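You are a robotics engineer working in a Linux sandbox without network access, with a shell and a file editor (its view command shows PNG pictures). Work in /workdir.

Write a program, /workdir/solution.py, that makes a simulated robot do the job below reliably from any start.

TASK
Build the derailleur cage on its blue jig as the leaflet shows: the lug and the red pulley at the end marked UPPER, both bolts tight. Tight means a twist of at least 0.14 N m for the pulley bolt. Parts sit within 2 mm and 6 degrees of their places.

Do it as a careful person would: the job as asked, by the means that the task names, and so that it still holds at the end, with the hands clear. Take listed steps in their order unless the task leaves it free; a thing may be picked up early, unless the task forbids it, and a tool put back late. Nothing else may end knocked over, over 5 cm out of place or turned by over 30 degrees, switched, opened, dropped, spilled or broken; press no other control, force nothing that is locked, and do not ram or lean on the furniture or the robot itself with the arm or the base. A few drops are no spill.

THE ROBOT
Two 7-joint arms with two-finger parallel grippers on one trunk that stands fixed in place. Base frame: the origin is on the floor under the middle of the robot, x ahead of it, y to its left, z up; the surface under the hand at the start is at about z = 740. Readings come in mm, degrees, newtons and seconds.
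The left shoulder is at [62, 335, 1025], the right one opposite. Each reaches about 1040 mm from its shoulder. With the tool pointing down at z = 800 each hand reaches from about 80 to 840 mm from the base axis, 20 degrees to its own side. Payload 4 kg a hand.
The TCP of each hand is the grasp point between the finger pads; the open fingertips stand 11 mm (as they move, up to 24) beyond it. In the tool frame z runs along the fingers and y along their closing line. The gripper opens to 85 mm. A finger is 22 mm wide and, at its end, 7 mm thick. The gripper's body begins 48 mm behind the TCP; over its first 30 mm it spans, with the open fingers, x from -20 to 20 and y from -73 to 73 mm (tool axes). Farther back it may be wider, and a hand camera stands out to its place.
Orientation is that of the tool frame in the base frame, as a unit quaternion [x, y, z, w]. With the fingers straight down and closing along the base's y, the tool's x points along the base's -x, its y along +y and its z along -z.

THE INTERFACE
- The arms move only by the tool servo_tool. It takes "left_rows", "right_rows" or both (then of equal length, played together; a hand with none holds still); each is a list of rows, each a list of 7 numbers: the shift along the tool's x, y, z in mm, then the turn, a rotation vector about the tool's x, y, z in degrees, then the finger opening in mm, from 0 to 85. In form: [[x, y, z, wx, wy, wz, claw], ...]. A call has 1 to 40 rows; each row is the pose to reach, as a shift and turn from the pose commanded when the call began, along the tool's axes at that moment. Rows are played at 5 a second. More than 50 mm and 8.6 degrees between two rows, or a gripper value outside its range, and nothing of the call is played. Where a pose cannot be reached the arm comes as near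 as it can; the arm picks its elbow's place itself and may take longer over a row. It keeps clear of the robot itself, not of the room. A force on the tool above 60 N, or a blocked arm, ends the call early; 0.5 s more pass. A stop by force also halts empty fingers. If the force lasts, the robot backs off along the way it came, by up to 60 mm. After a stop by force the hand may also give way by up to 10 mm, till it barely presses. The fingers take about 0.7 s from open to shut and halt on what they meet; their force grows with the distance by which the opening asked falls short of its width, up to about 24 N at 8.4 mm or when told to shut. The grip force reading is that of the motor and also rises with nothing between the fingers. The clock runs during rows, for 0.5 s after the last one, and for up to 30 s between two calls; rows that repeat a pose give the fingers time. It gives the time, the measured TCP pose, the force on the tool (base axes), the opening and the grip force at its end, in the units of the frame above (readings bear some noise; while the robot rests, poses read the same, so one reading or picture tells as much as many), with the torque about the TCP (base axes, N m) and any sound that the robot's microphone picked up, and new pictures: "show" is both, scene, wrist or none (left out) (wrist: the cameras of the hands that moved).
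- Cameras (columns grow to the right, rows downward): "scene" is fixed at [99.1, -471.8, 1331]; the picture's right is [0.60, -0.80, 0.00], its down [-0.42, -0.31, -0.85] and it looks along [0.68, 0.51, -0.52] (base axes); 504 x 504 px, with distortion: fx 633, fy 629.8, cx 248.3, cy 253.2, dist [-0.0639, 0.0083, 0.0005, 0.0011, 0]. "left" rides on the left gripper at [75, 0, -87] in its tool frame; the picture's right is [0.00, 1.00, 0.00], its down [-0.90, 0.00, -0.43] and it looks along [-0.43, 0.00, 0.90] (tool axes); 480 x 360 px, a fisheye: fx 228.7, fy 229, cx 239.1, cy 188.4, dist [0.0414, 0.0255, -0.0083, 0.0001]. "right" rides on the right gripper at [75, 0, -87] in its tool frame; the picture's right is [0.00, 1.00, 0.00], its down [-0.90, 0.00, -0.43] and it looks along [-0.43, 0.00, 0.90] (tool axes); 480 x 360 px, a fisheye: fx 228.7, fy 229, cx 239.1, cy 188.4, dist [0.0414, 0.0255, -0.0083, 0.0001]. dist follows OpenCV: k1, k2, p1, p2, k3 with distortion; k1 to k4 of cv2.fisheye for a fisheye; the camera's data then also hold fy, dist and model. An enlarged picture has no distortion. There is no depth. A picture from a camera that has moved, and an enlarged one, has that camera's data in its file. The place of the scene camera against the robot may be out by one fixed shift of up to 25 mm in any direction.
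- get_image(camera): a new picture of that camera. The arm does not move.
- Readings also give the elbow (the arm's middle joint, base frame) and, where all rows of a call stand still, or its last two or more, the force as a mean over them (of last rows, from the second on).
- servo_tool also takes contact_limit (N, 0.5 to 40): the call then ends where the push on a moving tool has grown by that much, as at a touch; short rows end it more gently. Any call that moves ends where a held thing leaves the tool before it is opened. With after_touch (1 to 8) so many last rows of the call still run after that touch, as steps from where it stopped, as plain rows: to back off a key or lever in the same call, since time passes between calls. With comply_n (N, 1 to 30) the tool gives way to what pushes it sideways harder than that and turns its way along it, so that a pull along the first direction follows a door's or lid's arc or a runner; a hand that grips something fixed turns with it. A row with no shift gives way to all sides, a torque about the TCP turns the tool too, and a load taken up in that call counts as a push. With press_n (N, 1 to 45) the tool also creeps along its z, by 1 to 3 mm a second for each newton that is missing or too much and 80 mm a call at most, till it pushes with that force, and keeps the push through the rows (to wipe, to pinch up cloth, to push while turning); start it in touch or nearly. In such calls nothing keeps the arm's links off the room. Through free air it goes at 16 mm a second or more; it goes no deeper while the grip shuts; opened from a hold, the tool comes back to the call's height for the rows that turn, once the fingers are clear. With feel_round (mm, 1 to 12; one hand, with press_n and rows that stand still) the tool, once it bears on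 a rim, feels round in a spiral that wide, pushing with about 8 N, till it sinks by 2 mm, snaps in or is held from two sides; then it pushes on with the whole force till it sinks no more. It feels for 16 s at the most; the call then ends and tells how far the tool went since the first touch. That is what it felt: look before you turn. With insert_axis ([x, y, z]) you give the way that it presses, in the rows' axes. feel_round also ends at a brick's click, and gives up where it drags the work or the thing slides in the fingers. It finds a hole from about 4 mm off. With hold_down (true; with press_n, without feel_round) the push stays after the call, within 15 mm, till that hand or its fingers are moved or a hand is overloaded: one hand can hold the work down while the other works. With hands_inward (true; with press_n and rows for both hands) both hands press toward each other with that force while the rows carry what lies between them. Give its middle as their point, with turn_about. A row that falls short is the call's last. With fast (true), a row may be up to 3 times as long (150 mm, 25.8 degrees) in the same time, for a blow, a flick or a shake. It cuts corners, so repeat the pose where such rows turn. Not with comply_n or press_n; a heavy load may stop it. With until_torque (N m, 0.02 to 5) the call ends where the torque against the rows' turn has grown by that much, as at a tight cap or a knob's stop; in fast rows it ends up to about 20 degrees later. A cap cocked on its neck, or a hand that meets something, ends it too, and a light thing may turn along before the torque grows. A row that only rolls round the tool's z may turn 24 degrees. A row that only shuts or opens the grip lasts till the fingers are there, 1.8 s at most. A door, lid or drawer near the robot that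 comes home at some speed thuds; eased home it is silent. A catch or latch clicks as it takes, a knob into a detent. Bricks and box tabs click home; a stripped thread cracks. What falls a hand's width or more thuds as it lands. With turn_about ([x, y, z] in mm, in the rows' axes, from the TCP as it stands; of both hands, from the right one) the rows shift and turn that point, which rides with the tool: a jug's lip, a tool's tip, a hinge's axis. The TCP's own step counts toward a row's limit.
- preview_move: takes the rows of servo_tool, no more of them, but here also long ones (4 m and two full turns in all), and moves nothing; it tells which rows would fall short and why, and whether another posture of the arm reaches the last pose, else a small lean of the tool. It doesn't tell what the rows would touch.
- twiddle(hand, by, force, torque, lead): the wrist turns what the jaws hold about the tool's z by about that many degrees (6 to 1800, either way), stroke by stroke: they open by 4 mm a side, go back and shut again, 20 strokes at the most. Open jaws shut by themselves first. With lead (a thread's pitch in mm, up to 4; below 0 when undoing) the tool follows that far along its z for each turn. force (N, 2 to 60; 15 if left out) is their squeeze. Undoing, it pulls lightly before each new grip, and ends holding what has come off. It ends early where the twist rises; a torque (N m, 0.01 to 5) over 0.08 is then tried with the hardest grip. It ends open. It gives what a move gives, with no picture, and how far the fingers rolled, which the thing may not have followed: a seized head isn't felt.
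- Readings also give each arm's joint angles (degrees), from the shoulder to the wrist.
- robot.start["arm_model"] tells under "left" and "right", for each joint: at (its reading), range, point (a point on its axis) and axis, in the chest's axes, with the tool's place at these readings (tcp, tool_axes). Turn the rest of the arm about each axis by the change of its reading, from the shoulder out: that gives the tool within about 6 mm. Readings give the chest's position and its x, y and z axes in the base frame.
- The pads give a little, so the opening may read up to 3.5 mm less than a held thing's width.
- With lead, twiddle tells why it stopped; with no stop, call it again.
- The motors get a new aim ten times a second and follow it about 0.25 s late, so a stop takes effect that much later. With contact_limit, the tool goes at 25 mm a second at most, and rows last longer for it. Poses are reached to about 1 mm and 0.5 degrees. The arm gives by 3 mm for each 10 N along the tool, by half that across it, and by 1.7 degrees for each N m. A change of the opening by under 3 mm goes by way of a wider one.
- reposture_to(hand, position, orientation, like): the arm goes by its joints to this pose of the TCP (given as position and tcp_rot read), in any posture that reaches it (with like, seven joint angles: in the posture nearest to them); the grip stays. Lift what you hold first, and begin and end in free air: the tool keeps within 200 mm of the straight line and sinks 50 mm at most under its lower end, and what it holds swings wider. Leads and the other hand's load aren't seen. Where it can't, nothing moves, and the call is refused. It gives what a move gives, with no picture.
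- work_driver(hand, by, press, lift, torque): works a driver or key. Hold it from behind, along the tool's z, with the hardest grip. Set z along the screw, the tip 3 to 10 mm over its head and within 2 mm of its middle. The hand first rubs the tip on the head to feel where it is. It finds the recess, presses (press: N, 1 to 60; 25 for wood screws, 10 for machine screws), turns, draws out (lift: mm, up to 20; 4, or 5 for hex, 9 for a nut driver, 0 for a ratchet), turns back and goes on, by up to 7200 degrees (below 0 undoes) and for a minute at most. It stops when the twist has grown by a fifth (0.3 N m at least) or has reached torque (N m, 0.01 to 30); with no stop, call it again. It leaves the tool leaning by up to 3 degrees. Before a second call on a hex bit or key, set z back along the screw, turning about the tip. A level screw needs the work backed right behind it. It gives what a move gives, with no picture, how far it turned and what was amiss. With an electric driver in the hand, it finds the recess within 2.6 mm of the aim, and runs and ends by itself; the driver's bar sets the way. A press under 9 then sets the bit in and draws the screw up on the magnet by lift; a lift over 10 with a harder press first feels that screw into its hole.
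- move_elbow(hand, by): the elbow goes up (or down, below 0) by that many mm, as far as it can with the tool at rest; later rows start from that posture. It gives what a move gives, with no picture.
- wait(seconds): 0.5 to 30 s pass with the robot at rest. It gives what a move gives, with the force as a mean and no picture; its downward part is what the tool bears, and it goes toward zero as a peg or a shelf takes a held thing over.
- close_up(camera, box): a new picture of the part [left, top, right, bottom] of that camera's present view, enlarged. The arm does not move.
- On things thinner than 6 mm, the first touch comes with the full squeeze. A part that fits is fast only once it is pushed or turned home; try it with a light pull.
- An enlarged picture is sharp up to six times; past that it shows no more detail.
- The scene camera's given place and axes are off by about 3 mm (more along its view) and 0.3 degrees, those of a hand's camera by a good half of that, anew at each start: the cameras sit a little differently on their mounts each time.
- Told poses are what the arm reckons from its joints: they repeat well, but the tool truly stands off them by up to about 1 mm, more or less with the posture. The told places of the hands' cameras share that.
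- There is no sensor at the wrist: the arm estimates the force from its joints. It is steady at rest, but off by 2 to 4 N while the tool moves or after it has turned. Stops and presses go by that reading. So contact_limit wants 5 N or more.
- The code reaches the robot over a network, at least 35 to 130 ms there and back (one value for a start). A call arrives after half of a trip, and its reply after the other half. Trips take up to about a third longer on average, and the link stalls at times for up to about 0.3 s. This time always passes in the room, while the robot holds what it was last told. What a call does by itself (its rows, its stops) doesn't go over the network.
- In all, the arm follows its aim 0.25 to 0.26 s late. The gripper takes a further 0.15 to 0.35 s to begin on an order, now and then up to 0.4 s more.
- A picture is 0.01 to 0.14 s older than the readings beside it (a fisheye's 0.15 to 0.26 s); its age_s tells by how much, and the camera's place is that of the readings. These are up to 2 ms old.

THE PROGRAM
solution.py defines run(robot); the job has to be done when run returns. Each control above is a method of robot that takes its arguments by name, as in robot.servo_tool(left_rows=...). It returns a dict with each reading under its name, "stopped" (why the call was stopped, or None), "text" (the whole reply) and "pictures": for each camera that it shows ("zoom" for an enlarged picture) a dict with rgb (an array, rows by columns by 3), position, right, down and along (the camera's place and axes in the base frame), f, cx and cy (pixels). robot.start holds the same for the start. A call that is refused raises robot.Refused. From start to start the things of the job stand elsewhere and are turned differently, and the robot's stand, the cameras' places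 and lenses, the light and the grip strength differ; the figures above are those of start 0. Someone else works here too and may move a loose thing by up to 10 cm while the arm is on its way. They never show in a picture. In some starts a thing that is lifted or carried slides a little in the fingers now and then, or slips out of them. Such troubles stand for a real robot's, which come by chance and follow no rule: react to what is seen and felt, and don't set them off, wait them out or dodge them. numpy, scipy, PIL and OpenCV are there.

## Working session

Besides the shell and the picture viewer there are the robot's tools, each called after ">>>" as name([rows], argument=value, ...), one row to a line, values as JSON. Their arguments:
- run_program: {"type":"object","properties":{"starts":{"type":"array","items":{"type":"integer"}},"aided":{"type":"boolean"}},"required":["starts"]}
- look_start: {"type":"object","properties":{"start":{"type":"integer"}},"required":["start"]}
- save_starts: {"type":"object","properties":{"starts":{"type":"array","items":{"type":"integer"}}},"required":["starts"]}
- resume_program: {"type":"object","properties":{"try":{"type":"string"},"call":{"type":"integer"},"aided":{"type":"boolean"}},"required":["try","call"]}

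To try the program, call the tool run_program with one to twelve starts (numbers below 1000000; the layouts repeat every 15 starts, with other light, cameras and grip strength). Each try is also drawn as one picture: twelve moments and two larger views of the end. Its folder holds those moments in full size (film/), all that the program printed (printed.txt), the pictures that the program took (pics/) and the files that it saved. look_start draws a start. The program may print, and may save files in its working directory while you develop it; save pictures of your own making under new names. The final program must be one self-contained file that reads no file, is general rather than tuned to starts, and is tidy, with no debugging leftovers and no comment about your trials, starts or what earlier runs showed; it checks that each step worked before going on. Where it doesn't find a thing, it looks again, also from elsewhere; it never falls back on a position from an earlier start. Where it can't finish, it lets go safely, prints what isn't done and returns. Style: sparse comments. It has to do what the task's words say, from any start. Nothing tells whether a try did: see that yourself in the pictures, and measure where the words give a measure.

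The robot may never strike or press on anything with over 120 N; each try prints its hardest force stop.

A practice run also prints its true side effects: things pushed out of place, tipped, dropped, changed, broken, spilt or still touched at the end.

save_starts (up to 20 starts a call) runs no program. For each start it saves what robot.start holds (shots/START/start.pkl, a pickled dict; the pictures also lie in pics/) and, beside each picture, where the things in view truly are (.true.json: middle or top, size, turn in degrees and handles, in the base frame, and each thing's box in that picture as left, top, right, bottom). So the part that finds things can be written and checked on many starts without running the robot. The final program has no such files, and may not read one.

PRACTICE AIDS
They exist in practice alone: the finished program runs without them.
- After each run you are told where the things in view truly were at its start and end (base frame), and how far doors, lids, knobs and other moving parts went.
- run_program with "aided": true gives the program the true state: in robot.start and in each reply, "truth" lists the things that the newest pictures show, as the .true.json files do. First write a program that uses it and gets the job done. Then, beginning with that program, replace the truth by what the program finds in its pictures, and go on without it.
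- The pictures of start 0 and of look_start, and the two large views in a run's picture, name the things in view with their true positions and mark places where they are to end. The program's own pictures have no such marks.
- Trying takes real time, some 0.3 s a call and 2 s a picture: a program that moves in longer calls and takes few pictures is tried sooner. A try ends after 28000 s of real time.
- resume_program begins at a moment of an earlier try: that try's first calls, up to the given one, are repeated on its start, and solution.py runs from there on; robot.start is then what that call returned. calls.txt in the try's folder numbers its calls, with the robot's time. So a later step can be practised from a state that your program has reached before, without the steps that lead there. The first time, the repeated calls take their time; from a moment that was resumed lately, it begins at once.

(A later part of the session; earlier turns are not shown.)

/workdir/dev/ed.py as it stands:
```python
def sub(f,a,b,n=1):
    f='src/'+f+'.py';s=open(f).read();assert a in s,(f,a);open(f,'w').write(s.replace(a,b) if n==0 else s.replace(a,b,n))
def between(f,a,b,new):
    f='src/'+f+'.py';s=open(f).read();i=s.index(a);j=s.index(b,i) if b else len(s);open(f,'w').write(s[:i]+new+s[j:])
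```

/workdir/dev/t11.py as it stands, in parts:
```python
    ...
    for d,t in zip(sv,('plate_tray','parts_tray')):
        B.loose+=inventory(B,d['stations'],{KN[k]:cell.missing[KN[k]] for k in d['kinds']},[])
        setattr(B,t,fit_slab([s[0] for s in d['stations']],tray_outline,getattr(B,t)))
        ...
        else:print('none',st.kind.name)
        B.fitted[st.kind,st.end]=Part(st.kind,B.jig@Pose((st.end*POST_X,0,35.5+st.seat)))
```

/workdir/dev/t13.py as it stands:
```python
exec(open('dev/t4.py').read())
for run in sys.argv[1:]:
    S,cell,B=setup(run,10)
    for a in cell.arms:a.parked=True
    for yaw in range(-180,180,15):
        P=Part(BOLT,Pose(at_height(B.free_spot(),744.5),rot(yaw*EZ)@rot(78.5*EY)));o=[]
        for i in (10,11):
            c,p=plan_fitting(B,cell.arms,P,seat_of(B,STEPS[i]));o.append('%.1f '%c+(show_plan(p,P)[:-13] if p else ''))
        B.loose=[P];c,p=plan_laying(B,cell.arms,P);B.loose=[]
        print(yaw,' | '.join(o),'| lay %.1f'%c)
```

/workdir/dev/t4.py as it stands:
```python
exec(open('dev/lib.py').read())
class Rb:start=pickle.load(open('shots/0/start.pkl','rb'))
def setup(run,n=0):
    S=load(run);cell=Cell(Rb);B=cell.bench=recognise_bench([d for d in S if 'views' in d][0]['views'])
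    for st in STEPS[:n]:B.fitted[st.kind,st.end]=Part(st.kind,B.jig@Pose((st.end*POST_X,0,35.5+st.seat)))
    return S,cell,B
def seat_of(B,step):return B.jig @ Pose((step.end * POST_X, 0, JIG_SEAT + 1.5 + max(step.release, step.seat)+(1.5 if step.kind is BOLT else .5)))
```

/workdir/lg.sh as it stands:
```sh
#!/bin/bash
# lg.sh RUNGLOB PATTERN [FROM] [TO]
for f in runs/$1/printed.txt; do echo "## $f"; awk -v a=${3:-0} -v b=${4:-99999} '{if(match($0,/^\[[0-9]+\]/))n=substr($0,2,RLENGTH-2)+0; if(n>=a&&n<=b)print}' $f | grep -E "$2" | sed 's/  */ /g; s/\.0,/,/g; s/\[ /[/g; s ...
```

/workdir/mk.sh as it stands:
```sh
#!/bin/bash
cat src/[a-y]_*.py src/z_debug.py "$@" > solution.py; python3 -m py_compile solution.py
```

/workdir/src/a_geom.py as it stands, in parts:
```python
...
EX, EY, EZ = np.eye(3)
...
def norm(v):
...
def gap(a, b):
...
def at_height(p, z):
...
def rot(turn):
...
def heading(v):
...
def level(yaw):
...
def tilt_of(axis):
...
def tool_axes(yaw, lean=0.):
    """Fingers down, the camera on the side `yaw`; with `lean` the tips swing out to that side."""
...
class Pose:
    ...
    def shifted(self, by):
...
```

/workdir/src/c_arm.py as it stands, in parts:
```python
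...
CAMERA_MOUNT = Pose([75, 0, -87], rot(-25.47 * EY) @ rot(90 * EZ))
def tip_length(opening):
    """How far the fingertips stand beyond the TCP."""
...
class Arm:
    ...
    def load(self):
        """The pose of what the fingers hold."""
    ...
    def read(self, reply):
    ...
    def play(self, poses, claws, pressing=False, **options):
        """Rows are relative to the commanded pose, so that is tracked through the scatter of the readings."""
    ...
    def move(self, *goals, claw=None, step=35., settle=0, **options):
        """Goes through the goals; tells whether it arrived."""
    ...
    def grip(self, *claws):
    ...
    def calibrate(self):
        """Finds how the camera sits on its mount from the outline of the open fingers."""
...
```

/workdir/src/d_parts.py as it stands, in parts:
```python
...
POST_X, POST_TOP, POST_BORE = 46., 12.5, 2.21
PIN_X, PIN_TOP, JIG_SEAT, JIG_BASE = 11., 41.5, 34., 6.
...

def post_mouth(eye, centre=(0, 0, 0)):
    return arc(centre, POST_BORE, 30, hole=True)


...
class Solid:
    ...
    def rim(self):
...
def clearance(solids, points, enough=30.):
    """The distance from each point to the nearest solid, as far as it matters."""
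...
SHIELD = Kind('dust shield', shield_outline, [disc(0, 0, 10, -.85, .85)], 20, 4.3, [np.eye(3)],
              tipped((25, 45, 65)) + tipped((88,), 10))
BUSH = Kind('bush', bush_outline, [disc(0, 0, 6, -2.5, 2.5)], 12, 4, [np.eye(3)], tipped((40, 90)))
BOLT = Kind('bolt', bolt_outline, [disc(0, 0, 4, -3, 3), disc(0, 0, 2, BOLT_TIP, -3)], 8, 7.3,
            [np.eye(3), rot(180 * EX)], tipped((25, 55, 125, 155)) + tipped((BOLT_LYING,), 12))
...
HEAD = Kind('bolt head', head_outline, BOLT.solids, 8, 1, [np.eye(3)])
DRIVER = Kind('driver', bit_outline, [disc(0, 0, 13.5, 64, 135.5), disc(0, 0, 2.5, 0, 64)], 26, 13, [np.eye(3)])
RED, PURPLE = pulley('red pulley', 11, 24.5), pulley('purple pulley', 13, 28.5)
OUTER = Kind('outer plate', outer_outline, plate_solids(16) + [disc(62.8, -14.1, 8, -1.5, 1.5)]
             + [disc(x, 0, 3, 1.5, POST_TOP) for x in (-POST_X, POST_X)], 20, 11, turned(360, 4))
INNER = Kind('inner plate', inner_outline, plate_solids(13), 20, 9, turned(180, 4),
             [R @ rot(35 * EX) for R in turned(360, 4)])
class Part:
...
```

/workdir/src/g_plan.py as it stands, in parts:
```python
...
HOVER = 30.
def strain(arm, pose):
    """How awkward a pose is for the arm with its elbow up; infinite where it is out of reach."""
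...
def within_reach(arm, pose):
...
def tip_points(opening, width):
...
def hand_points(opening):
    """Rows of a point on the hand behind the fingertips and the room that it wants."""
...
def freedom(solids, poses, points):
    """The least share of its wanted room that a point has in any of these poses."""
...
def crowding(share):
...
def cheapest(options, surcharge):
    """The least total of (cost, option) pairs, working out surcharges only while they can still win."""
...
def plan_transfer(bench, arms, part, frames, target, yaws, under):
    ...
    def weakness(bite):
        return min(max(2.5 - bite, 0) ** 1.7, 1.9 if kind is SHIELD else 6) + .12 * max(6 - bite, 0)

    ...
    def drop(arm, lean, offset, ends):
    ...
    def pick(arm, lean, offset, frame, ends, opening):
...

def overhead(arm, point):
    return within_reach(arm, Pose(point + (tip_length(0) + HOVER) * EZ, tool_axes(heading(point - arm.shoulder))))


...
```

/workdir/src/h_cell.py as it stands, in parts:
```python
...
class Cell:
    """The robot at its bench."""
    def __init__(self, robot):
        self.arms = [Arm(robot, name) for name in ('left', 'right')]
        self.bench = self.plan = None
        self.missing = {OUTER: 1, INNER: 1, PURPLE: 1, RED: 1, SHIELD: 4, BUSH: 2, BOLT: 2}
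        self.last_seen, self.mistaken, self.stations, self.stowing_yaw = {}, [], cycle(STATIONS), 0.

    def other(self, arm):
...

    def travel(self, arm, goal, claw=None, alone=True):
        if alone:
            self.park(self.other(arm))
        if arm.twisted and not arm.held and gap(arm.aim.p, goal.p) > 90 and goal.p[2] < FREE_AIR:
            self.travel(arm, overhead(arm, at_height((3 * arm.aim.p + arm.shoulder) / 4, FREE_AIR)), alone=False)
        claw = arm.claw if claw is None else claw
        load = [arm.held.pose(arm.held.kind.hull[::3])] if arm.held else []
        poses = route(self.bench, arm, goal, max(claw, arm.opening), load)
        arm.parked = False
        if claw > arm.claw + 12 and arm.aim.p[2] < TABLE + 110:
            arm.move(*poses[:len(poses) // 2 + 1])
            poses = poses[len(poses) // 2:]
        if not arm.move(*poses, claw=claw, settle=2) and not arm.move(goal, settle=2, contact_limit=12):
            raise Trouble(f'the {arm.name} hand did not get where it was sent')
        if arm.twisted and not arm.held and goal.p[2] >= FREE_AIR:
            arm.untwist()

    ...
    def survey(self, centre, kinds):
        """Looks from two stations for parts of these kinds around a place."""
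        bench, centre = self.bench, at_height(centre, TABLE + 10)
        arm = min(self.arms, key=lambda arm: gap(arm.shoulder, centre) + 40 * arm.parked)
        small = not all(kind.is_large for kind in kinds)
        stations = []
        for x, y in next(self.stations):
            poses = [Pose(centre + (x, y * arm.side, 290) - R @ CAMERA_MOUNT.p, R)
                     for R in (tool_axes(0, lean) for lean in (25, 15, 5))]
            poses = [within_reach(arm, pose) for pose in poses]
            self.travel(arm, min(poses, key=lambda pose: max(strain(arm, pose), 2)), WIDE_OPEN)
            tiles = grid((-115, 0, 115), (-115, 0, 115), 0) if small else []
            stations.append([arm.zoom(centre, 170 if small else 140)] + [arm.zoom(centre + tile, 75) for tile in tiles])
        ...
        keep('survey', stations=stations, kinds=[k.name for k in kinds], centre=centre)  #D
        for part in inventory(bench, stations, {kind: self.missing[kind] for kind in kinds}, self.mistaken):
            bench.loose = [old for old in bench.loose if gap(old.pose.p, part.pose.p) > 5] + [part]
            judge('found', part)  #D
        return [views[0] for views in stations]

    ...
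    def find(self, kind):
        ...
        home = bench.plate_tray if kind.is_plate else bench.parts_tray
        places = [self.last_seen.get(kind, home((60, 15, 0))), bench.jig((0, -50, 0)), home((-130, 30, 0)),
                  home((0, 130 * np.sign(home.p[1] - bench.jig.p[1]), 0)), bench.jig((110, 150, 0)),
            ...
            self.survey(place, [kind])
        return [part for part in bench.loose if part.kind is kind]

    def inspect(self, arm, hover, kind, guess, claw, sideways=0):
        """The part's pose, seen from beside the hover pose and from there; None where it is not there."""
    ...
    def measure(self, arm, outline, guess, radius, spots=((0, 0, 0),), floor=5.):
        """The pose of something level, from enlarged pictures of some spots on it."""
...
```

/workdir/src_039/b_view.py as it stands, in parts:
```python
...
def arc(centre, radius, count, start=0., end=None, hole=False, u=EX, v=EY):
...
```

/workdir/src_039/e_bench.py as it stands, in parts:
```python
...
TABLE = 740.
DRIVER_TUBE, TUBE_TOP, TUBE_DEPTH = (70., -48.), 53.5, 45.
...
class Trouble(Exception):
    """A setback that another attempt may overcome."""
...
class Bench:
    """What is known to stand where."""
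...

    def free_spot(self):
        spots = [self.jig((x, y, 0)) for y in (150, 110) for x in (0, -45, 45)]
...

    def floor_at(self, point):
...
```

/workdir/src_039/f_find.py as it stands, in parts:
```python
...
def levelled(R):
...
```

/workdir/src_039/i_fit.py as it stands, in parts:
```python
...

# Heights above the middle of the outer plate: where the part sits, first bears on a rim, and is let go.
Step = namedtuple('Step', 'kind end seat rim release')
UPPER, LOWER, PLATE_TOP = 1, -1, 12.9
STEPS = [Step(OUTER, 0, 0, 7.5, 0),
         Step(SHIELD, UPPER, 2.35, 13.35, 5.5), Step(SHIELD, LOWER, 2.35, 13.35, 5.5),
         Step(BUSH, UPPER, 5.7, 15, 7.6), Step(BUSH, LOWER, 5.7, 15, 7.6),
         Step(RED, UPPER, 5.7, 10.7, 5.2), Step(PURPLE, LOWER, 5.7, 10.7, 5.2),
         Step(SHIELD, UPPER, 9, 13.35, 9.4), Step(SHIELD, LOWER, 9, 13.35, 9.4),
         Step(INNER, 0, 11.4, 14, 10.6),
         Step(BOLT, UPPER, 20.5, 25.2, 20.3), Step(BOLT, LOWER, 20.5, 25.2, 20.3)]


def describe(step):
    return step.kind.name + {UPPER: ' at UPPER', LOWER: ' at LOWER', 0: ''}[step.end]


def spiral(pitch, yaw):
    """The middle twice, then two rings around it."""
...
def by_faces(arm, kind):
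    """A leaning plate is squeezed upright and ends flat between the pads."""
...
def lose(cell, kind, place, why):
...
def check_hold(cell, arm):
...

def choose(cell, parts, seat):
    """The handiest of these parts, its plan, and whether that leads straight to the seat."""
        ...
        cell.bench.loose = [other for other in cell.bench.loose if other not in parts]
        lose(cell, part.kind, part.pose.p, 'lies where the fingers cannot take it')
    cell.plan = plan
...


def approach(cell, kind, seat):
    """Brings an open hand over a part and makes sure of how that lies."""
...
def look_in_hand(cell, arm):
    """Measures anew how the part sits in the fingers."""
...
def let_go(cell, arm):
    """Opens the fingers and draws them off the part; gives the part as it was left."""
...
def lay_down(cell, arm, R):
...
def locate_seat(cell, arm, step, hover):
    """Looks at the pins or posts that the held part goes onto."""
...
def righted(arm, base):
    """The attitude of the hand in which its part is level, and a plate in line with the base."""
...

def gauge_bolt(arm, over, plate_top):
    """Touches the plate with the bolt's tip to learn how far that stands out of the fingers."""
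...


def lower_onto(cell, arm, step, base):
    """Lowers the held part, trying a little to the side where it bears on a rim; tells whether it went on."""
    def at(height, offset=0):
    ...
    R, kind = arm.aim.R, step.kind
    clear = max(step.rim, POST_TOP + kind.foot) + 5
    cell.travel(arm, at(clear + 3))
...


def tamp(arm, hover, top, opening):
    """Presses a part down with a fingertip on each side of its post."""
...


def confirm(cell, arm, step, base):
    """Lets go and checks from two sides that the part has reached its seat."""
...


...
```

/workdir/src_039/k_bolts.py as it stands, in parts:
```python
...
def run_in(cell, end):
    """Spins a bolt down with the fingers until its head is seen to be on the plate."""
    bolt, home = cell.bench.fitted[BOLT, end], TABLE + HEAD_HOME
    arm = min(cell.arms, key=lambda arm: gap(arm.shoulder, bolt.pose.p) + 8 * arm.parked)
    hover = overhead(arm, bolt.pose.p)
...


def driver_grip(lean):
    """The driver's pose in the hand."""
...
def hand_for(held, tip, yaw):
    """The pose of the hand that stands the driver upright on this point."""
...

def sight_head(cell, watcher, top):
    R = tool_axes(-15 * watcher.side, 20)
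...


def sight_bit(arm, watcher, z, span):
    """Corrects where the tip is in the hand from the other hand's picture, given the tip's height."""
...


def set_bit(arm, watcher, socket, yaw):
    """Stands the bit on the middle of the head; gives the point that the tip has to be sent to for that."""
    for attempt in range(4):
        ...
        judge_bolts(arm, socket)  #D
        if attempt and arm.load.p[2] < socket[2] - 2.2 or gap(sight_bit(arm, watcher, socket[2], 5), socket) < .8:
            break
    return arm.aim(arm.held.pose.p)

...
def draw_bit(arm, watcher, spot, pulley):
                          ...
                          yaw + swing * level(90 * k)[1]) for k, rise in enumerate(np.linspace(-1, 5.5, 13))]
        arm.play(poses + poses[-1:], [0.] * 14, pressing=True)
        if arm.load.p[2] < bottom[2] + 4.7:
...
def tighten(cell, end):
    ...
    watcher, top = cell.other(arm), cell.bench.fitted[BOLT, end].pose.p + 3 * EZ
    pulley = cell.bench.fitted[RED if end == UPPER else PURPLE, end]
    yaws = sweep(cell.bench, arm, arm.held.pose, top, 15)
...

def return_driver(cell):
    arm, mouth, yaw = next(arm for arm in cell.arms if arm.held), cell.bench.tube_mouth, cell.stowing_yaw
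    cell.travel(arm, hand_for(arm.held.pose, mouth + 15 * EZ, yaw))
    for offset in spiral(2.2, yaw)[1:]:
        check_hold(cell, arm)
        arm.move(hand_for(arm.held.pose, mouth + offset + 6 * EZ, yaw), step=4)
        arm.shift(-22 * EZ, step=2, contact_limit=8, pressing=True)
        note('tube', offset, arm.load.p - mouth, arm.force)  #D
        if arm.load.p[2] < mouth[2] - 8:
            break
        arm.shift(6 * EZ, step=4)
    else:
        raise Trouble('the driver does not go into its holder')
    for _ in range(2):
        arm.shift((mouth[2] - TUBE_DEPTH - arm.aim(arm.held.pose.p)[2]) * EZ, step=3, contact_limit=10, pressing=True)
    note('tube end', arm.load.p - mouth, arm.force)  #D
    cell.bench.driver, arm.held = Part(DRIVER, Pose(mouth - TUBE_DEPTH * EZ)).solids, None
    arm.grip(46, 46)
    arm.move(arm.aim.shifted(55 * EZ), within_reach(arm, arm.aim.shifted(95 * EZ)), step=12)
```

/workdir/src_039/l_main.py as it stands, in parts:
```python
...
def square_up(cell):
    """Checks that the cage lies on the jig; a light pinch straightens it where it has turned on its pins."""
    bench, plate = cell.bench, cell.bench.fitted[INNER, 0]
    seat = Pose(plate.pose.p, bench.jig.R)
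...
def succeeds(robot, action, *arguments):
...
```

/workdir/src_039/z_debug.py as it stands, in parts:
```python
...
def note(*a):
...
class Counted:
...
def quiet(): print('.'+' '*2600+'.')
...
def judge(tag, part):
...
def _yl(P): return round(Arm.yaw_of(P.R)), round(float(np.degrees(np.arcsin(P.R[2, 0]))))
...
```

```bash
cd /workdir; cat > /tmp/e2.py <<'EOF'
exec(open('dev/ed.py').read())
sub('g_plan','def overhead(','''def plan_dragging(bench, arms, part):
    """An arm, a pose that sets its shut fingertips on the part, and the shift that draws that into the open."""
    solids, body = bench.solids(without=part), part.kind.solids[0]

    def room(points, floor):
        walls = [solid for solid in solids if solid.rim()[:, 2].max() > floor + 2]
        return clearance(walls, np.maximum(points, (-np.inf, -np.inf, floor + 2)), 20.).min()

    def surcharge(arm, pose, shift):
        poses = [pose.shifted(t * shift) for t in (0, .2, .5, 1)] + [pose.shifted(shift + HOVER * EZ)]
        tips = room(np.vstack([pose(tip_points(0, 0)) for pose in poses]), part.bottom) / 3
        return crowding(min(tips, freedom(solids, poses, hand_points(0)))), (arm, pose, shift)

    hull, ways, options = part.pose(part.kind.hull), [], []
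    for yaw, length in product(part.pose.yaw + np.arange(0, 360, 30), (25, 45, 70)):
        shift = length * level(yaw)
        floor = min(bench.floor_at(part.pose.p + shift), part.bottom)
        rooms = [room(hull + t * shift, part.bottom) for t in np.linspace(0, 1, 8)]
        if min(rooms) > min(rooms[0], 0) - 1:
            ways.append((length / 50 - room(hull + shift + (floor - part.bottom) * EZ, floor) / 4, shift))
    spots = [part.pose(share * (body.half[0] + body.radius) * level(yaw) + body.half[2] * EZ)
             for share in (.1, .6) for yaw in range(0, 360, 180 if part.kind.is_plate else 90)]
    for arm, yaw, lean, spot in product(arms, range(-150, 151, 30), (-30, 15, 35, 55), spots):
        R = tool_axes(yaw, lean)
        pose = Pose(spot + 5 * EZ - R @ (-6 * np.sign(lean), 0, tip_length(0) - 5), R)
        cost = strain(arm, pose.shifted(HOVER * EZ)) + abs(lean) / 50 + gap(spot, part.pose.p) / 20
        options += [(cost + extra + strain(arm, pose.shifted(shift + HOVER * EZ)), (arm, pose, shift))
                    for extra, shift in sorted(ways, key=lambda way: way[0])[:6] if cost < np.inf]
    return cheapest(options, surcharge)[1]


def overhead(''')
sub('e_bench','''    def free_spot(''','''    def seated(self, kind, end):
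        return next(part for step, part in self.fitted.items() if (step.kind, step.end) == (kind, end))

    def seat(self, step):
        return self.jig @ Pose((step.end * POST_X, 0, JIG_SEAT + 1.5 + step.seat))

    def missing(self, kind):
        return sum(step.kind is kind and step not in self.fitted for step in STEPS)

    def free_spot(''')
sub('h_cell','''        self.missing = {OUTER: 1, INNER: 1, PURPLE: 1, RED: 1, SHIELD: 4, BUSH: 2, BOLT: 2}
''','')
sub('h_cell','self.missing[kind]','bench.missing(kind)')
between('h_cell','        places = [self.last_seen','        return [part for part in bench.loose if part.kind is kind]','''        places = [self.last_seen.get(kind, home((60, 15, 0))), bench.jig((0, -50, 0)), bench.jig((0, 110, 0)),
                  home((60, 15, 0)), home((-130, 30, 0)), home((0, 130 * np.sign(home.p[1] - bench.jig.p[1]), 0)),
                  2 * bench.jig.p - home.p]
        for count, place in enumerate(places[:1] + 2 * places):
            if any(part.kind is kind for part in bench.loose):
                break
            if count > len(places):
                self.mistaken = []
            self.survey(place, [kind])
''')
sub('k_bolts','cell.bench.fitted[BOLT, end]','cell.bench.seated(BOLT, end)',0)
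sub('k_bolts','bench.fitted[BOLT, end]','bench.seated(BOLT, end)',0)
sub('k_bolts','cell.bench.fitted[RED if end == UPPER else PURPLE, end]','cell.bench.seated(RED if end == UPPER else PURPLE, end)')
sub('l_main','cell.bench.fitted[INNER, 0]','cell.bench.seated(INNER, 0)')

between('i_fit','# Heights above','def describe','''# Heights above the middle of the outer plate: where the part sits, first bears on a rim, and is let go.
# Set down `aside` of its place, it bears on something at the height `touch`.
Step = namedtuple('Step', 'kind end seat rim release aside touch', defaults=(0, 0))
UPPER, LOWER = 1, -1
STEPS = [Step(OUTER, 0, 0, 7.5, 0, 4.5, 7.5),
         *(Step(SHIELD, end, 2.35, 13.35, 6.5) for end in (UPPER, LOWER)),
         *(Step(BUSH, end, 5.7, 15, 7.6) for end in (UPPER, LOWER)),
         *(Step(kind, end, 5.7, 10.7, 5.2, 6, 15) for kind, end in ((RED, UPPER), (PURPLE, LOWER))),
         *(Step(SHIELD, end, 9, 13.35, 10.6, 3.5, 13.35) for end in (UPPER, LOWER)),
         Step(INNER, 0, 11.4, 14, 10.6, 4.5, 14),
         *(Step(BOLT, end, 20.5, 25.2, 20.3, -7 * end, 24.9) for end in (UPPER, LOWER))]


''')
sub('i_fit','''        lose(cell, part.kind, part.pose.p, 'lies where the fingers cannot take it')''',
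'''        lose(cell, part.kind, drag(cell, part), 'lay where the fingers could not take it')''')
sub('i_fit','def choose(','''def drag(cell, part):
    """Draws a part into the open under the shut fingertips; gives where it should be then."""
    plan = plan_dragging(cell.bench, cell.arms, part)
    if plan is None:
        return part.pose.p
    arm, pose, shift = plan
    note('drag', arm.name, pose.p, _yl(pose), shift)  #D
    cell.travel(arm, pose.shifted(shift + HOVER * EZ), 0.)
    if arm.move(pose.shifted(shift + 5 * EZ), pose.shifted(5 * EZ), step=4, contact_limit=8):
        arm.shift(-10 * EZ, step=1.5, contact_limit=6, pressing=True)
        arm.shift(shift, step=3, press_n=6, insert_axis=(-arm.aim.R[2]).tolist())
    note('dragged', arm.pose.p - pose.p, arm.force)  #D
    arm.move(pose.shifted(shift + 5 * EZ), pose.shifted(shift + HOVER * EZ), step=6)
    return part.pose.p + shift


def choose(''')
between('i_fit','def gauge_bolt','def lower_onto','''def gauge(arm, over, level_of_touch):
    """Sets the held part down lightly to learn how deep it sits in the fingers; tells whether it touched."""
    spare = 6 if arm.held.kind is BOLT else 2.5
    arm.move(over, step=5)
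    arm.shift((level_of_touch - spare - 3 - arm.load.p[2]) * EZ, step=1, contact_limit=6, pressing=True)
    rise = level_of_touch - arm.load.p[2]
    note('gauged', rise, arm.force)  #D
    if rise < spare + 1:
        arm.held.pose.p += min(rise, spare) * arm.pose.R[2]
    arm.shift(6 * EZ, step=3)
    return rise < spare + 1


''')
between('i_fit','    clear = max(step.rim','def tamp','''    clear = max(step.rim, POST_TOP + kind.foot) + 7
    aside = step.aside * (base.R[:, 0] if kind.is_plate or kind is BOLT else R[:, 1])
    cell.travel(arm, at(clear + 3))
    for count, offset in enumerate(spiral(1.3, arm.yaw)):
        if count % 6 == 1 or count == 0:
            if count:
                arm.move(at(clear), step=4, settle=2)
            look_in_hand(cell, arm)
            R = righted(arm, base)
            if norm(R - arm.aim.R) > .3:
                raise Trouble(f'the {kind.name} has turned in the fingers')
            if step.aside and not any(gauge(arm, at(clear, way * aside), base.p[2] + step.touch) for way in (1, -1)):
                break
        arm.move(at(step.rim + 2.5, offset), step=4, contact_limit=10)
        arm.move(at(step.release, offset), step=1.3, contact_limit=7, pressing=True)
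        height = arm.load.p[2] - base.p[2]
        note('lowered', count, arm.load.p - base.p, step[2:5], arm.force, arm.opening)  #D
        if height < step.rim - min(2., (step.rim - max(step.seat, step.release)) / 2):
            return True
        check_hold(cell, arm)
        arm.shift(3 * EZ, step=3)
    arm.move(at(clear), step=4)
    return False


''')
between('i_fit','def confirm(',None,'''def on_seat(cell, arm, hover, step, seat):
    """Checks from two sides whether the step's part is on its seat, and presses it down where it hangs above it."""
    bench, kind = cell.bench, step.kind
    sought = HEAD if kind is BOLT else kind, seat, kind.width + 5
    for tamped in (False, True):
        pose = (cell.inspect(arm, hover, *sought, 65 * kind.is_plate)
                or cell.inspect(arm, overhead(arm, seat.p), *sought, 65))
        bench.fitted.pop(step, None)
        if pose is None or pose.p[2] < seat.p[2] - (7 if kind is BOLT else 4):
            return False
        judge('seated', Part(kind, pose))  #D
        off, high, tilt = gap(pose.p, seat.p), pose.p[2] - seat.p[2], tilt_of(pose.axis)
        if off < 2.5 and (high < 3.9 or kind is BOLT) and tilt < 12:
            bench.fitted[step] = Part(kind, Pose(seat.p, levelled(pose.R)))
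            return True
        if tamped or kind is BOLT or off > 2 + tilt / 10:
            break
        tamp(arm, hover, seat.p + kind.foot * EZ, min(kind.width - 4, 11))
    bench.loose.append(Part(kind, pose))
    return False


def review(cell, steps):
    """After a mishap at the jig, looks from the top down which parts are still in their places."""
    bench, covered = cell.bench, set()
    for step in reversed(steps):
        ends = {step.end} if step.end else {UPPER, LOWER}
        if not ends & covered and (step in bench.fitted or step is steps[-1]):
            seat = bench.fitted[step].pose if step in bench.fitted else bench.seat(step)
            arm = cell.nearest_arm(seat.p, 90)
            if not on_seat(cell, arm, overhead(arm, seat.p), step, seat) and step is not steps[-1]:
                print(f'Setback: the {describe(step)} has come off.')
                cell.last_seen[step.kind] = seat.p
        if step in bench.fitted:
            covered |= ends


def place(cell, plan, step):
    arm = plan.arm
    for lift in (0, 15):
        base = locate_seat(cell, arm, step, plan.drop.shifted((HOVER + lift) * EZ))
        if lower_onto(cell, arm, step, base):
            seat = Pose(base.p + step.seat * EZ, let_go(cell, arm).pose.R)
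            if on_seat(cell, arm, arm.aim, step, seat):
                return
            break
    raise Trouble(f'the {describe(step)} did not reach its seat')


def transfer(cell, step):
    rise = max(step.release - step.seat, 0) + (1.5 if step.kind is BOLT else .5)
    part, plan, direct = approach(cell, step.kind, cell.bench.seat(step).shifted(rise * EZ))
    pick(cell, part, plan)
    if direct and not by_faces(plan.arm, part.kind):
        place(cell, plan, step)
    else:
        lay_down(cell, plan.arm, plan.drop.R)


def fit(cell, last):
    """Fits whatever is missing of the steps up to this one."""
    bench, steps, doubted = cell.bench, STEPS[:STEPS.index(last) + 1], []
    for _ in range(20):
        step = next((step for step in steps if step not in bench.fitted), None)
        if step is None:
            return
        try:
            for arm in cell.arms:
                if arm.held:
                    lay_down(cell, arm, tool_axes(arm.yaw, 0))
            if doubted:
                review(cell, doubted)
                doubted = []
            else:
                transfer(cell, step)
        except Trouble as trouble:
            print(f'Setback: {trouble}.')
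            if cell.plan:
                bench.failed_poses.append(cell.plan.drop if cell.plan.arm.held else cell.plan.grasp)
            at_jig = not doubted and any(gap(arm.pose.p, bench.jig.p) < 130 for arm in cell.arms)
            doubted = [*(done for done in steps if done in bench.fitted), step] if at_jig else []
    raise Trouble(f'the {describe(last)} is not fitted yet')
''')
sub('h_cell','''    def travel(''','''    def nearest_arm(self, point, bias):
        """The bias favours the arm that is at work already."""
        return min(self.arms, key=lambda arm: gap(arm.shoulder, point) + bias * arm.parked)

    def travel(''')
sub('h_cell','min(self.arms, key=lambda arm: gap(arm.shoulder, centre) + 40 * arm.parked)','self.nearest_arm(centre, 40)')
sub('k_bolts','min(cell.arms, key=lambda arm: gap(arm.shoulder, bolt.pose.p) + 8 * arm.parked)','cell.nearest_arm(bolt.pose.p, 8)')
# --- driver
sub('k_bolts','arm.play(poses + poses[-1:], [0.] * 14, pressing=True)','arm.move(*poses, settle=1, pressing=True)')
between('k_bolts','def sight_head','def sight_bit','''def watch(cell, watcher, outline, top):
    """Brings the free hand's camera to bear on a round opening, and measures where that is."""
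    R = tool_axes(-15 * watcher.side, 20)
    for x, y, z in ((0, 195, 185), (-45, 195, 165), (35, 200, 210)):
        stand = Pose(top + (x, y * watcher.side, z) - R @ CAMERA_MOUNT.p, R)
        stand = stand.shifted((55 - clearance(cell.bench.neighbours, stand.p, 55.)) * EZ)
        cell.travel(watcher, within_reach(watcher, stand), 0., alone=False)
        opening = cell.measure(watcher, outline, Pose(top), 20, floor=2.)
        if opening:
            return opening
    raise Trouble('the place for the tip of the driver is not in sight')


''')
sub('k_bolts','sight_head(cell, watcher, top)','watch(cell, watcher, head_face, top)')
sub('k_bolts','"""Stands the bit on the middle of the head; gives','"""Stands the bit on the middle of an opening; gives')
sub('k_bolts','''        if attempt and arm.load.p[2] < socket[2] - 2.2 or gap(sight_bit(arm, watcher, socket[2], 5), socket) < .8:
''','''        sunk = arm.load.p[2] < socket[2] - (2.2 if attempt else 8)
        if sunk or gap(sight_bit(arm, watcher, socket[2], 5), socket) < .8:
''')
between('k_bolts','def return_driver',None,'''def return_driver(cell):
    arm, mouth, yaw = next(arm for arm in cell.arms if arm.held), cell.bench.tube_mouth, cell.stowing_yaw
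    cell.travel(arm, hand_for(arm.held.pose, mouth + 15 * EZ, yaw))
    with suppress(Trouble):
        mouth = watch(cell, cell.other(arm), tube_outline, mouth).p
        sight_bit(arm, cell.other(arm), arm.load.p[2], 9)
        set_bit(arm, cell.other(arm), mouth, yaw)
    for offset in spiral(2.2, yaw):
        check_hold(cell, arm)
        note('tube', offset, arm.load.p - mouth, arm.force)  #D
        if arm.load.p[2] < mouth[2] - 8:
            break
        arm.move(arm.aim.shifted(8 * EZ), hand_for(arm.held.pose, mouth + offset + 6 * EZ, yaw), step=4)
        arm.shift(-20 * EZ, step=2, contact_limit=8, pressing=True)
    for offset in spiral(2, yaw)[1:8] if arm.load.p[2] < mouth[2] - 8 else ():
        arm.move(hand_for(arm.held.pose, at_height(mouth + offset, arm.load.p[2] + 1), yaw), pressing=True)
        arm.shift((mouth[2] - TUBE_DEPTH - arm.load.p[2]) * EZ, step=3, contact_limit=12, pressing=True)
        note('tube end', arm.load.p - mouth, arm.force)  #D
        if arm.load.p[2] < mouth[2] - 30:
            cell.bench.driver, arm.held = Part(DRIVER, Pose(mouth - TUBE_DEPTH * EZ)).solids, None
            arm.grip(32, 46)
            arm.move(arm.aim.shifted(55 * EZ), within_reach(arm, arm.aim.shifted(95 * EZ)), step=12)
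            return
    arm.shift((mouth[2] + 15 - arm.load.p[2]) * EZ, step=4)
    raise Trouble('the driver does not go into its holder')


''')
sub('d_parts','def post_mouth(','''def tube_outline(eye):
    return np.vstack([arc((0, 0, 0), 3.5, 24, hole=True), arc((0, 0, 0), 10, 24, heading(eye) + 90, heading(eye) + 270)])


def post_mouth(''')
EOF
python3 /tmp/e2.py; sed -i 's/B.fitted\[st.kind,st.end\]/B.fitted[st]/; s/cell.missing\[KN\[k\]\]/B.missing(KN[k])/' dev/t4.py dev/t11.py dev/t13.py; ./mk.sh dev/none.py; V=1 python3 dev/t11.py 039_start15 039_start22 | cut -c1-170; grep -n "=====\|Setback\|Giving" runs/039_start25/printed.txt | tail -22 | cut -c1-110 | uniq -f1 | head -9;  grep -n -B1 "Setback" runs/039_start29/printed.txt | head -12 | cut -c1-150
```

```text
## 039_start15 [ 699.31 -205.2   740.  ] 12
outer plate [648.38 158.43 761.5 ] 0 True 1.5 left pick(-90, 10) drop(-90, 10) local[ 0.  0. -8.] open 28 False 0
dust shield [ 626.45 -148.2   760.85] 0 True 1.4 right pick(15, 10) drop(30, 10) local[ 0.   0.  -2.4] open 28 False 1
dust shield [ 626.64 -186.6   760.85] 0 True 1.3 right pick(15, 10) drop(30, 10) local[-0.  -0.  -2.4] open 28 False 1
bush [ 660.7  -165.24  762.5 ] 0 True 1.5 right pick(15, 5) drop(30, 5) local[-0.   0.  -3.1] open 20 False 1
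bush [ 662.29 -193.01  754.23] 0 True 1.5 right pick(45, 5) drop(30, 5) local[-0.  -0.  -3.1] open 20 False 1
red pulley [ 708.87 -165.15  762.5 ] 0 True 1.0 right pick(8, 15) drop(49, 15) local[ 0.  0. -8.] open 57.0 False 0
purple pulley [ 708.92 -243.23  762.5 ] 0 True 1.4 right pick(-62, 15) drop(55, 15) local[-0.  0. -8.] open 65.0 False 2
dust shield [ 626.92 -262.89  760.85] 0 True 1.5 right pick(0, 10) drop(30, 10) local[-0.   0.  -2.4] open 28 False 1
dust shield [ 626.72 -224.85  760.85] 0 True 1.4 right pick(15, 10) drop(30, 10) local[ 0.   0.  -2.4] open 28 False 0
inner plate [739.51 165.57 761.5 ] 0 True 1.8 left pick(-95, 10) drop(-90, 10) local[ 0.  -0.  -7.2] open 28 False 0
bolt [ 809.14 -134.04  752.  ] 0 True 1.4 right pick(15, 20) drop(30, 20) local[-4.  0. -5.] open 16 False 0
bolt [ 792.23 -205.54  751.  ] 180 False 3.9 right pick(146, -38) drop(85, 20) local[ 9.2  0.  -2.1] open 16 False 7
## 039_start22 [ 648.74 -154.8   740.  ] 12
outer plate [599.26 208.78 761.5 ] 0 True 1.4 left pick(-90, 10) drop(-90, 10) local[-0. -0. -8.] open 28 False 0
dust shield [576.28 -97.89 760.85] 0 True 1.3 left pick(-45, 10) drop(-30, 10) local[ 0.  -0.  -2.4] open 28 False 1
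dust shield [ 575.9  -212.92  760.85] 0 True 1.2 right pick(15, 10) drop(30, 10) local[ 0.  -0.  -2.4] open 28 False 0
bush [ 610.14 -195.41  762.5 ] 0 True 1.5 right pick(30, 5) drop(30, 5) local[-0.  -0.  -3.1] open 20 False 3
bush [ 711.22 -111.29  750.5 ] 0 True 2.9 right pick(60, 5) drop(30, 5) local[-7.5 -0.  -1.9] open 20 False 4
red pulley [ 658.73 -115.01  762.5 ] 0 True 0.9 right pick(25, 15) drop(49, 15) local[ 0.  0. -8.] open 57.0 False 0
purple pulley [ 658.75 -193.25  762.5 ] 0 True 1.4 right pick(-62, 15) drop(55, 15) local[-0.  0. -8.] open 65.0 False 1
dust shield [ 576.11 -136.36  760.85] 0 True 1.4 left pick(-45, 10) drop(-30, 10) local[ 0.  -0.  -2.4] open 28 False 1
dust shield [ 576.14 -174.68  760.85] 0 True 1.3 right pick(15, 10) drop(30, 10) local[ 0.  -0.  -2.4] open 28 False 0
inner plate [694.46 214.67 761.5 ] 0 True 1.5 left pick(-90, 10) drop(-90, 10) local[-0.  -0.  -7.2] open 28 False 0
bolt [678.4  -60.03 752.  ] 0 True 1.2 left pick(-45, 10) drop(-30, 10) local[ 0. -0. -5.] open 16 False 1
bolt [ 806.37 -116.19  752.  ] 0 True 1.3 right pick(15, 20) drop(30, 20) local[-0.  -0.  -3.8] open 16 False 0
139:[196] ===== fitting the dust shield at UPPER 46.13
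151:[216] ===== fitting the dust shield at LOWER 51.47
163:[236] ===== fitting the inner plate 56.32
175:Setback: the inner plate is no longer in the fingers.
184:Setback: the fingers missed the inner plate.
194:Setback: the inner plate is not where it was seen.
202:Setback: the fingers missed the inner plate.
206:Setback: the inner plate lies where the fingers cannot take it.
245:Giving up: the inner plate could not be fitted.
163-[250]   servo_tool stopped in row 21 (right hand): the held thing left the tool; the commanded pose is now the measured one
164:Setback: the inner plate is no longer in the fingers.
--
166-[255]   T found inner plate [657.0, -30.0, 749.0] err [ 1.   0.2 -1.5] tilt 0 180 yaw 77 77.0
167:Setback: the inner plate lies where the fingers cannot take it.
--
169-[259]   T found inner plate [657.0, -30.0, 749.0] err [ 0.5  0.  -1.5] tilt 0 180 yaw 77 77.0
170:Setback: the inner plate lies where the fingers cannot take it.
--
172-[263]   T found inner plate [657.0, -30.0, 749.0] err [ 0.3 -0.1  2.5] tilt 0 180 yaw 77 77.0
173:Setback: the inner plate lies where the fingers cannot take it.
--
```

```bash
cd /workdir; python3 - <<'EOF'
exec(open('dev/ed.py').read())
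sub('g_plan','.12 * max(6 - bite, 0)','.026 * max(6 - bite, 0) ** 2')
EOF
cat > dev/r.py <<'EOF'
def again(robot,jig,n):
    robot=Counted(robot)
    if 'arm_model' not in robot.start: robot.start['arm_model']={n:{'point':[0,[62,335*s,0]]} for n,s in(('left',1),('right',-1))}
    cell=Cell(robot);J=Pose((*jig,TABLE),rot(90*EZ))
    B=cell.bench=Bench(J,Pose(J.p+(15,185,0)),Pose(J.p+(18,-185,0)),[])
    for st in STEPS[:n]:B.fitted[st]=Part(st.kind,B.seat(st))
    for a in cell.arms:a.claw=0. if 20<a.opening<27 and robot.start[a.name+'_grasp_force']>10 else min(max(a.opening,0),85)
    return robot,cell,B
EOF
cat > dev/e21.py <<'EOF'
def run(robot):
    c=next(t['centre'] for t in robot.get_image(camera='scene')['truth'] if t['name']=='outer cage plate')
    robot,cell,B=again(robot,(round((c[0]-30)/50)*50+30,round((c[1]-30)/50)*50+30),9)
    for a in cell.arms:
        a.shift(40*EZ,claw=85.,settle=5);a.calibrate()
    cell.last_seen[INNER]=B.jig.p
    review(cell,STEPS[:10])
    print([describe(s) for s in B.fitted])
    print(succeeds(robot,fit,cell,STEPS[9]))
    quiet()
EOF
python3 - <<'EOF'
exec(open('/workdir/dev/t4.py').read())
S,cell,B=setup('039_start29');print(B.jig.p,B.jig.yaw,B.plate_tray.p-B.jig.p,B.plate_tray.yaw,B.parts_tray.p-B.jig.p,B.parts_tray.yaw)
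EOF
sed -n 170,206p runs/039_start25/printed.txt | cut -c1-140 | grep -v "touch\|seen"; ./mk.sh dev/r.py dev/e21.py
```

```text
[689.78 -19.14 740.  ] 89.88693152105566 [  9.71 185.06   0.  ] -0.004144465742399461 [   9.68 -185.5    -0.  ] -0.0632203405149312
[247] measure [638.18 176.13 788.  ] [ 1.31 -0.17 -0.  ] -0.0 [0.98] 1.0
[249] in hand [-0.21 -0.08 20.84] [ 0.1  -0.08  0.09] 0.83 0.78
[249]   T hand inner plate [637.0, 130.0, 795.0] err [-0.3  0.3  2.4] tilt 1 2 yaw 89 -90.0
[251] lowered 0 [ 1.95 -0.38 19.  ] (11.4, 14, 10.6) [-1.4 -0.4  4.4] 0.0
Setback: the inner plate is no longer in the fingers.
[252]   servo_tool stopped in row 3 (left hand): the held thing left the tool; the commanded pose is now the measured one
[264]   T found inner plate [631.0, 130.0, 788.0] err [0.2 0.8 3. ] tilt 0 17 yaw 90 -90.0
[264] plan inner plate [631.22 130.76 790.99] True 1.46 left pick(-90, 5) drop(-90, 5) local[-0.  -0.  -3.1] open 28 False
[268] inspect inner plate [-0.71 -0.71 -0.62] 0.0 0.69
[268]   T pre inner plate [631.0, 130.0, 788.0] err [-0.5  0.1  2.4] tilt 0 17 yaw 90 -90.0
[268] plan inner plate [630.51 130.05 790.37] True 0.76 left pick(-90, 5) drop(-90, 5) local[-0.  -0.  -3.1] open 28 False
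[271] gripped 0.0 [-2.8  0.5  3.7] [-0.72 -0.01  2.63] [ 0.04  0.26 21.42]
Setback: the fingers missed the inner plate.
[273] plan inner plate [630.51 130.05 790.37] True 1.77 left pick(-90, -10) drop(-90, -10) local[ 4.   0.  -2.8] open 28 False
[277] inspect inner plate [-6.21 -0.82 -2.51] 0.0 0.66
[277]   T pre inner plate [625.0, 129.0, 787.0] err [-0.7  0.2  0.9] tilt 0 16 yaw 92 -88.0
[277] plan inner plate [624.3  129.23 787.86] True 1.45 left pick(-88, -10) drop(-90, -10) local[ 4.   0.  -2.8] open 28 False
[280]   servo_tool stopped in row 2 (left hand): the held thing left the tool; the commanded pose is now the measured one
[280] gripped 0.0 [-1.6  1.2  1.3] [-0.3  -0.02  0.57] [ 4.39 -0.2  21.1 ]
Setback: the fingers missed the inner plate.
[282] plan inner plate [624.3  129.23 787.86] True 1.84 left pick(92, 5) drop(90, 5) local[ 0.   0.  -3.1] open 28 False
[287] inspect inner plate [-6.63  0.35  1.75] 0.0 0.18
[292]   T found inner plate [592.0, 124.0, 746.0] err [-0.5  0.8  0.7] tilt 0 19 yaw 90 -90.0
[292] plan inner plate [591.53 124.81 746.7 ] True 7.04 left pick(-90, 0) drop(90, 0) local[ 7.5  0.  -0.4] open 28 True
[296] inspect inner plate [-0.62 -0.64  1.31] 25.82 0.61
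[296]   T pre inner plate [592.0, 124.0, 746.0] err [-1.1  0.2  2. ] tilt 26 19 yaw -90 -90.0
[296] plan inner plate [590.91 124.17 748.02] False 2.11 left pick(-89, 0) drop(-45, 0) local[ 7.5 -0.  -1.8] open 28 False
[299] gripped 0.0 [0.1 0.7 0.2] [0.26 0.13 0.05] [ 7.73  0.24 23.68]
Setback: the fingers missed the inner plate.
[301] plan inner plate [590.91 124.17 748.02] False 2.86 left pick(91, 0) drop(-45, 0) local[-7.5  0.  -1.8] open 28 False
[306] inspect inner plate [-4.67  1.06 -6.52] 0.0 0.82
[306]   T pre inner plate [587.0, 124.0, 741.0] err [-0.8  1.2  0.5] tilt 0 0 yaw -90 -90.0
Setback: the inner plate lies where the fingers cannot take it.
```

```bash
cd /workdir; sed -i 's/(15,185,0)/(10,185,0)/; s/(18,-185,0)/(10,-185,0)/' dev/r.py; sed -i 's|round((c\[0\]-30)/50)\*50+30|round((c[0]-40)/50)*50+40|' dev/e21.py; ./mk.sh dev/r.py dev/e21.py
```

```text
(no output)
```

>>> resume_program(try="039_start29", call=255, aided=true)

```text
start 29: the program ran to its end; ended at 686 s after 171 calls; force stops 0; side effects: none; picture: runs/041_start29/film.png
truly, at the start (base frame, mm): outer cage plate middle [651.0, 164.0, 767.0], turned -90.0 degrees; inner cage plate middle [719.0, 169.0, 756.0], turned -90.0 degrees; upper pulley middle [708.0, -165.0, 762.0], turned -90.0 degrees; pulley bush middle [660.0, -165.0, 762.0], turned -90.0 degrees; dust shield middle [626.0, -148.0, 761.0], turned -90.0 degrees; dust shield middle [626.0, -224.0, 761.0], turned -90.0 degrees; lower pulley middle [708.0, -243.0, 762.0], turned -90.0 degrees; pulley bush middle [660.0, -245.0, 762.0], turned -90.0 degrees; dust shield middle [626.0, -186.0, 761.0], turned -90.0 degrees; dust shield middle [626.0, -262.0, 761.0], turned -90.0 degrees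; pulley bolt middle [847.0, -60.0, 747.0], turned -59.0 degrees; pulley bolt middle [813.0, -192.0, 747.0], turned -131.0 degrees; nineteen tooth sprocket middle [628.0, -406.0, 788.0], turned 90.0 degrees; seventeen tooth sprocket middle [683.0, -406.0, 784.0], turned 90.0 degrees; fifteen tooth sprocket middle [628.0, -522.0, 780.0], turned 90.0 degrees; twenty-five tooth sprocket middle [737.0, -407.0, 801.0], turned 90.0 degrees
truly, at the end (base frame, mm): outer cage plate middle [691.0, -15.0, 781.0], turned -91.0 degrees; inner cage plate middle [688.0, -20.0, 787.0], turned 89.0 degrees; upper pulley middle [689.0, 26.0, 781.0], turned -49.0 degrees; dust shield middle [689.0, 26.0, 785.0], turned -75.0 degrees; lower pulley middle [687.0, -66.0, 781.0], turned 0.0 degrees; pulley bolt middle [847.0, -60.0, 747.0], turned -59.0 degrees; hex driver middle [768.0, -253.0, 815.0], turned -90.0 degrees; leaflet middle [982.0, -20.0, 873.0], turned -90.0 degrees; seventeen tooth sprocket middle [683.0, -406.0, 784.0], turned 90.0 degrees; twenty-five tooth sprocket middle [737.0, -407.0, 801.0], turned 90.0 degrees; nineteen tooth sprocket middle [628.0, -406.0, 788.0], turned 90.0 degrees
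                                                                                                                                                                                                                                                                                                                                                                                                                                                                                                                                                                                                                                                                                                                                                                                                                                                                                                                                                                                                                                                                                                                                                                                                                                                                                                                                                                                                                                                                                                                                                                                                                                                                                                                                                                                                                                                                                                                                                                                                                                                                                                                                                                                                                                                                                                                                                                                                                                                                                                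                                                                                                  .
```

```bash
cd /workdir; W=150 ./lg.sh '041_*' 'plan|drag|Setb|gauged|lowered|T seated|True|False|untw|outer plate|gripped' | head -50
```

```text
## runs/041_start29/printed.txt
[11] untwisted left [-12.5 7.6 -6.3 105.4 1. 67.3 5.9]
[23] T seated dust shield [687 -66 785.0] err [0.6 0. -0.3] tilt 0 0 yaw 0 -60.0
[27] T seated dust shield [689 26 785.0] err [0.4 0.1 1. ] tilt 0 0 yaw 0 -75.0
[outer plate dust shield at UPPER dust shield at LOWER bush at UPPER bush at LOWER red pulley at UPPER purple pulley at LOWER dust shield at LOWER dus
[32] drag right [658.88 -24.78 777.43] (30 15) [-43.85 10.1 0. ]
[36] dragged [-42.78 10.28 -11.73] [2.5 1.8 3.8]
Setback: the inner plate lay where the fingers could not take it.
[50] T seated dust shield [687 -66 785.0] err [0.3 -0.2 -0.2] tilt 0 0 yaw 0 -60.0
Setback: the dust shield at LOWER has come off.
[54] T seated dust shield [689 26 785.0] err [0.5 0. 1.2] tilt 0 0 yaw 0 -75.0
[59] T seated purple pulley [687 -66 781.0] err [1.1 0.2 1.3] tilt 0 0 yaw 21 0.0
[59] plan dust shield [687.27 -66.23 784.76] True 1.59 right pick(15 0) drop(30 0) local[0. 0. -2.2] open 28 False
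[63] plan dust shield [687.38 -66.11 784.89] True 1.37 right pick(15 0) drop(30 0) local[-0. -0. -2.2] open 28 False
[66] gripped 19.6 [-0.8 0.4 1.2] [-0.38 0.11 -0.32] [0.49 0.17 21.91]
[73] gauged 0.06 [1.3 -1.6 2.3]
[76] lowered 0 [-0.19 -0.33 10.45] (9 13.35 10.6) [-1.4 0.7 0.6] 19.6
[82] T seated dust shield [687 -66 785.0] err [0.4 -0.3 0.2] tilt 0 0 yaw 0 -46.0
[87] plan inner plate [641.42 -25.22 747.3 ] True 5.21 right pick(86 0) drop(90 0) local[-9.2 0. -1.4] open 28 True
[91] plan inner plate [640.34 -25.84 748.45] True 3.13 right pick(85 -10) drop(-90 -10) local[9.2 -0. -2.3] open 28 False
[94] gripped 0.0 [-1.7 1.5 0.9] [-0.03 -0.06 -0.04] [9.51 0. 22.84]
Setback: the fingers missed the inner plate.
[108] T seated dust shield [687 -66 785.0] err [-0.2 -0.7 -1.2] tilt 0 0 yaw 0 -46.0
[112] T seated dust shield [689 26 785.0] err [0.3 0.1 0.8] tilt 0 0 yaw 0 -75.0
[112] plan inner plate [640.34 -25.84 748.45] True 3.44 left pick(-95 10) drop(-90 10) local[-7.5 -0. -2. ] open 28 False
[117] drag left [636.38 -20.66 768.22] (-60 15) [-21.78 -12.27 0. ]
[121] dragged [-19.58 -12.04 0.78] [-0.3 1.2 4.9]
Setback: the inner plate lay where the fingers could not take it.
[135] T seated dust shield [687 -66 785.0] err [-0.1 -0.9 0.8] tilt 0 0 yaw 0 -46.0
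[139] T seated dust shield [689 26 785.0] err [0.4 -1.2 1. ] tilt 0 0 yaw 0 -75.0
[144] plan inner plate [620.57 -35.21 741.5 ] True 5.11 right pick(89 0) drop(90 0) local[-4. 0. -1.1] open 28 True
[149] plan inner plate [619.63 -34.18 741.5 ] True 3.83 right pick(89 0) drop(90 0) local[0. -0. -1.1] open 28 True
[153] gripped 20.0 [-2.3 1.3 4.4] [0.37 0.68 -1.03] [-0.57 0.17 23.3 ]
[161] gauged 0.81 [1. 0.7 1.2]
[164] lowered 0 [-0.02 0.15 11.9 ] (11.4 14 10.6) [1.4 0. 3.8] 20.0
[170] T seated inner plate [688 -20 787.0] err [-0.2 0.4 0.2] tilt 0 180 yaw 89 89.0
True
```

```bash
cd /workdir; python3 - <<'EOF'
exec(open('dev/ed.py').read())
sub('i_fit','def on_seat(cell, arm, hover, step, seat):','def on_seat(cell, arm, hover, step, seat, slack=2.5):')
sub('i_fit','''        off, high, tilt = gap(pose.p''','''        bench.loose = [part for part in bench.loose if part.kind is not kind or gap(part.pose.p, pose.p) > 8]
        off, high, tilt = gap(pose.p''')
sub('i_fit','if off < 2.5 and (high','if off < slack and (high')
sub('i_fit','or step is steps[-1]):','or step is steps[-1] and step.kind is not INNER):')
sub('i_fit','overhead(arm, seat.p), step, seat) and','overhead(arm, seat.p), step, seat, 6) and')
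EOF
cat > dev/e22.py <<'EOF'
def run(robot):
    robot,cell,B=again(robot,(640,30),12)
    L,R=cell.arms
    L.move(L.aim.shifted((0,40,60)),claw=85.,settle=5);L.calibrate()
    R.claw=0.;R.held=Part(DRIVER,driver_grip(round(float(np.degrees(np.arcsin(R.pose.R[2,0]))))));B.driver=[]
    R.held.pose.p+=(0,3,0)
    cell.stowing_yaw=16.;cell.last_seen[DRIVER]=B.tube_mouth
    print(succeeds(robot,return_driver,cell))
    quiet()
EOF
./mk.sh dev/r.py dev/e22.py; sed -n '/\[572\]/,$p' runs/039_start23/printed.txt | head -3; sed 's/(640,30)/(690,30)/' -i dev/e22.py; ./mk.sh dev/r.py dev/e22.py
```

```text
[572] bit [ 0.26 -1.46  0.  ] 0.83
A bolt is tight, at about 0.51 N m.
[573] ===== putting the driver back 95.76
```

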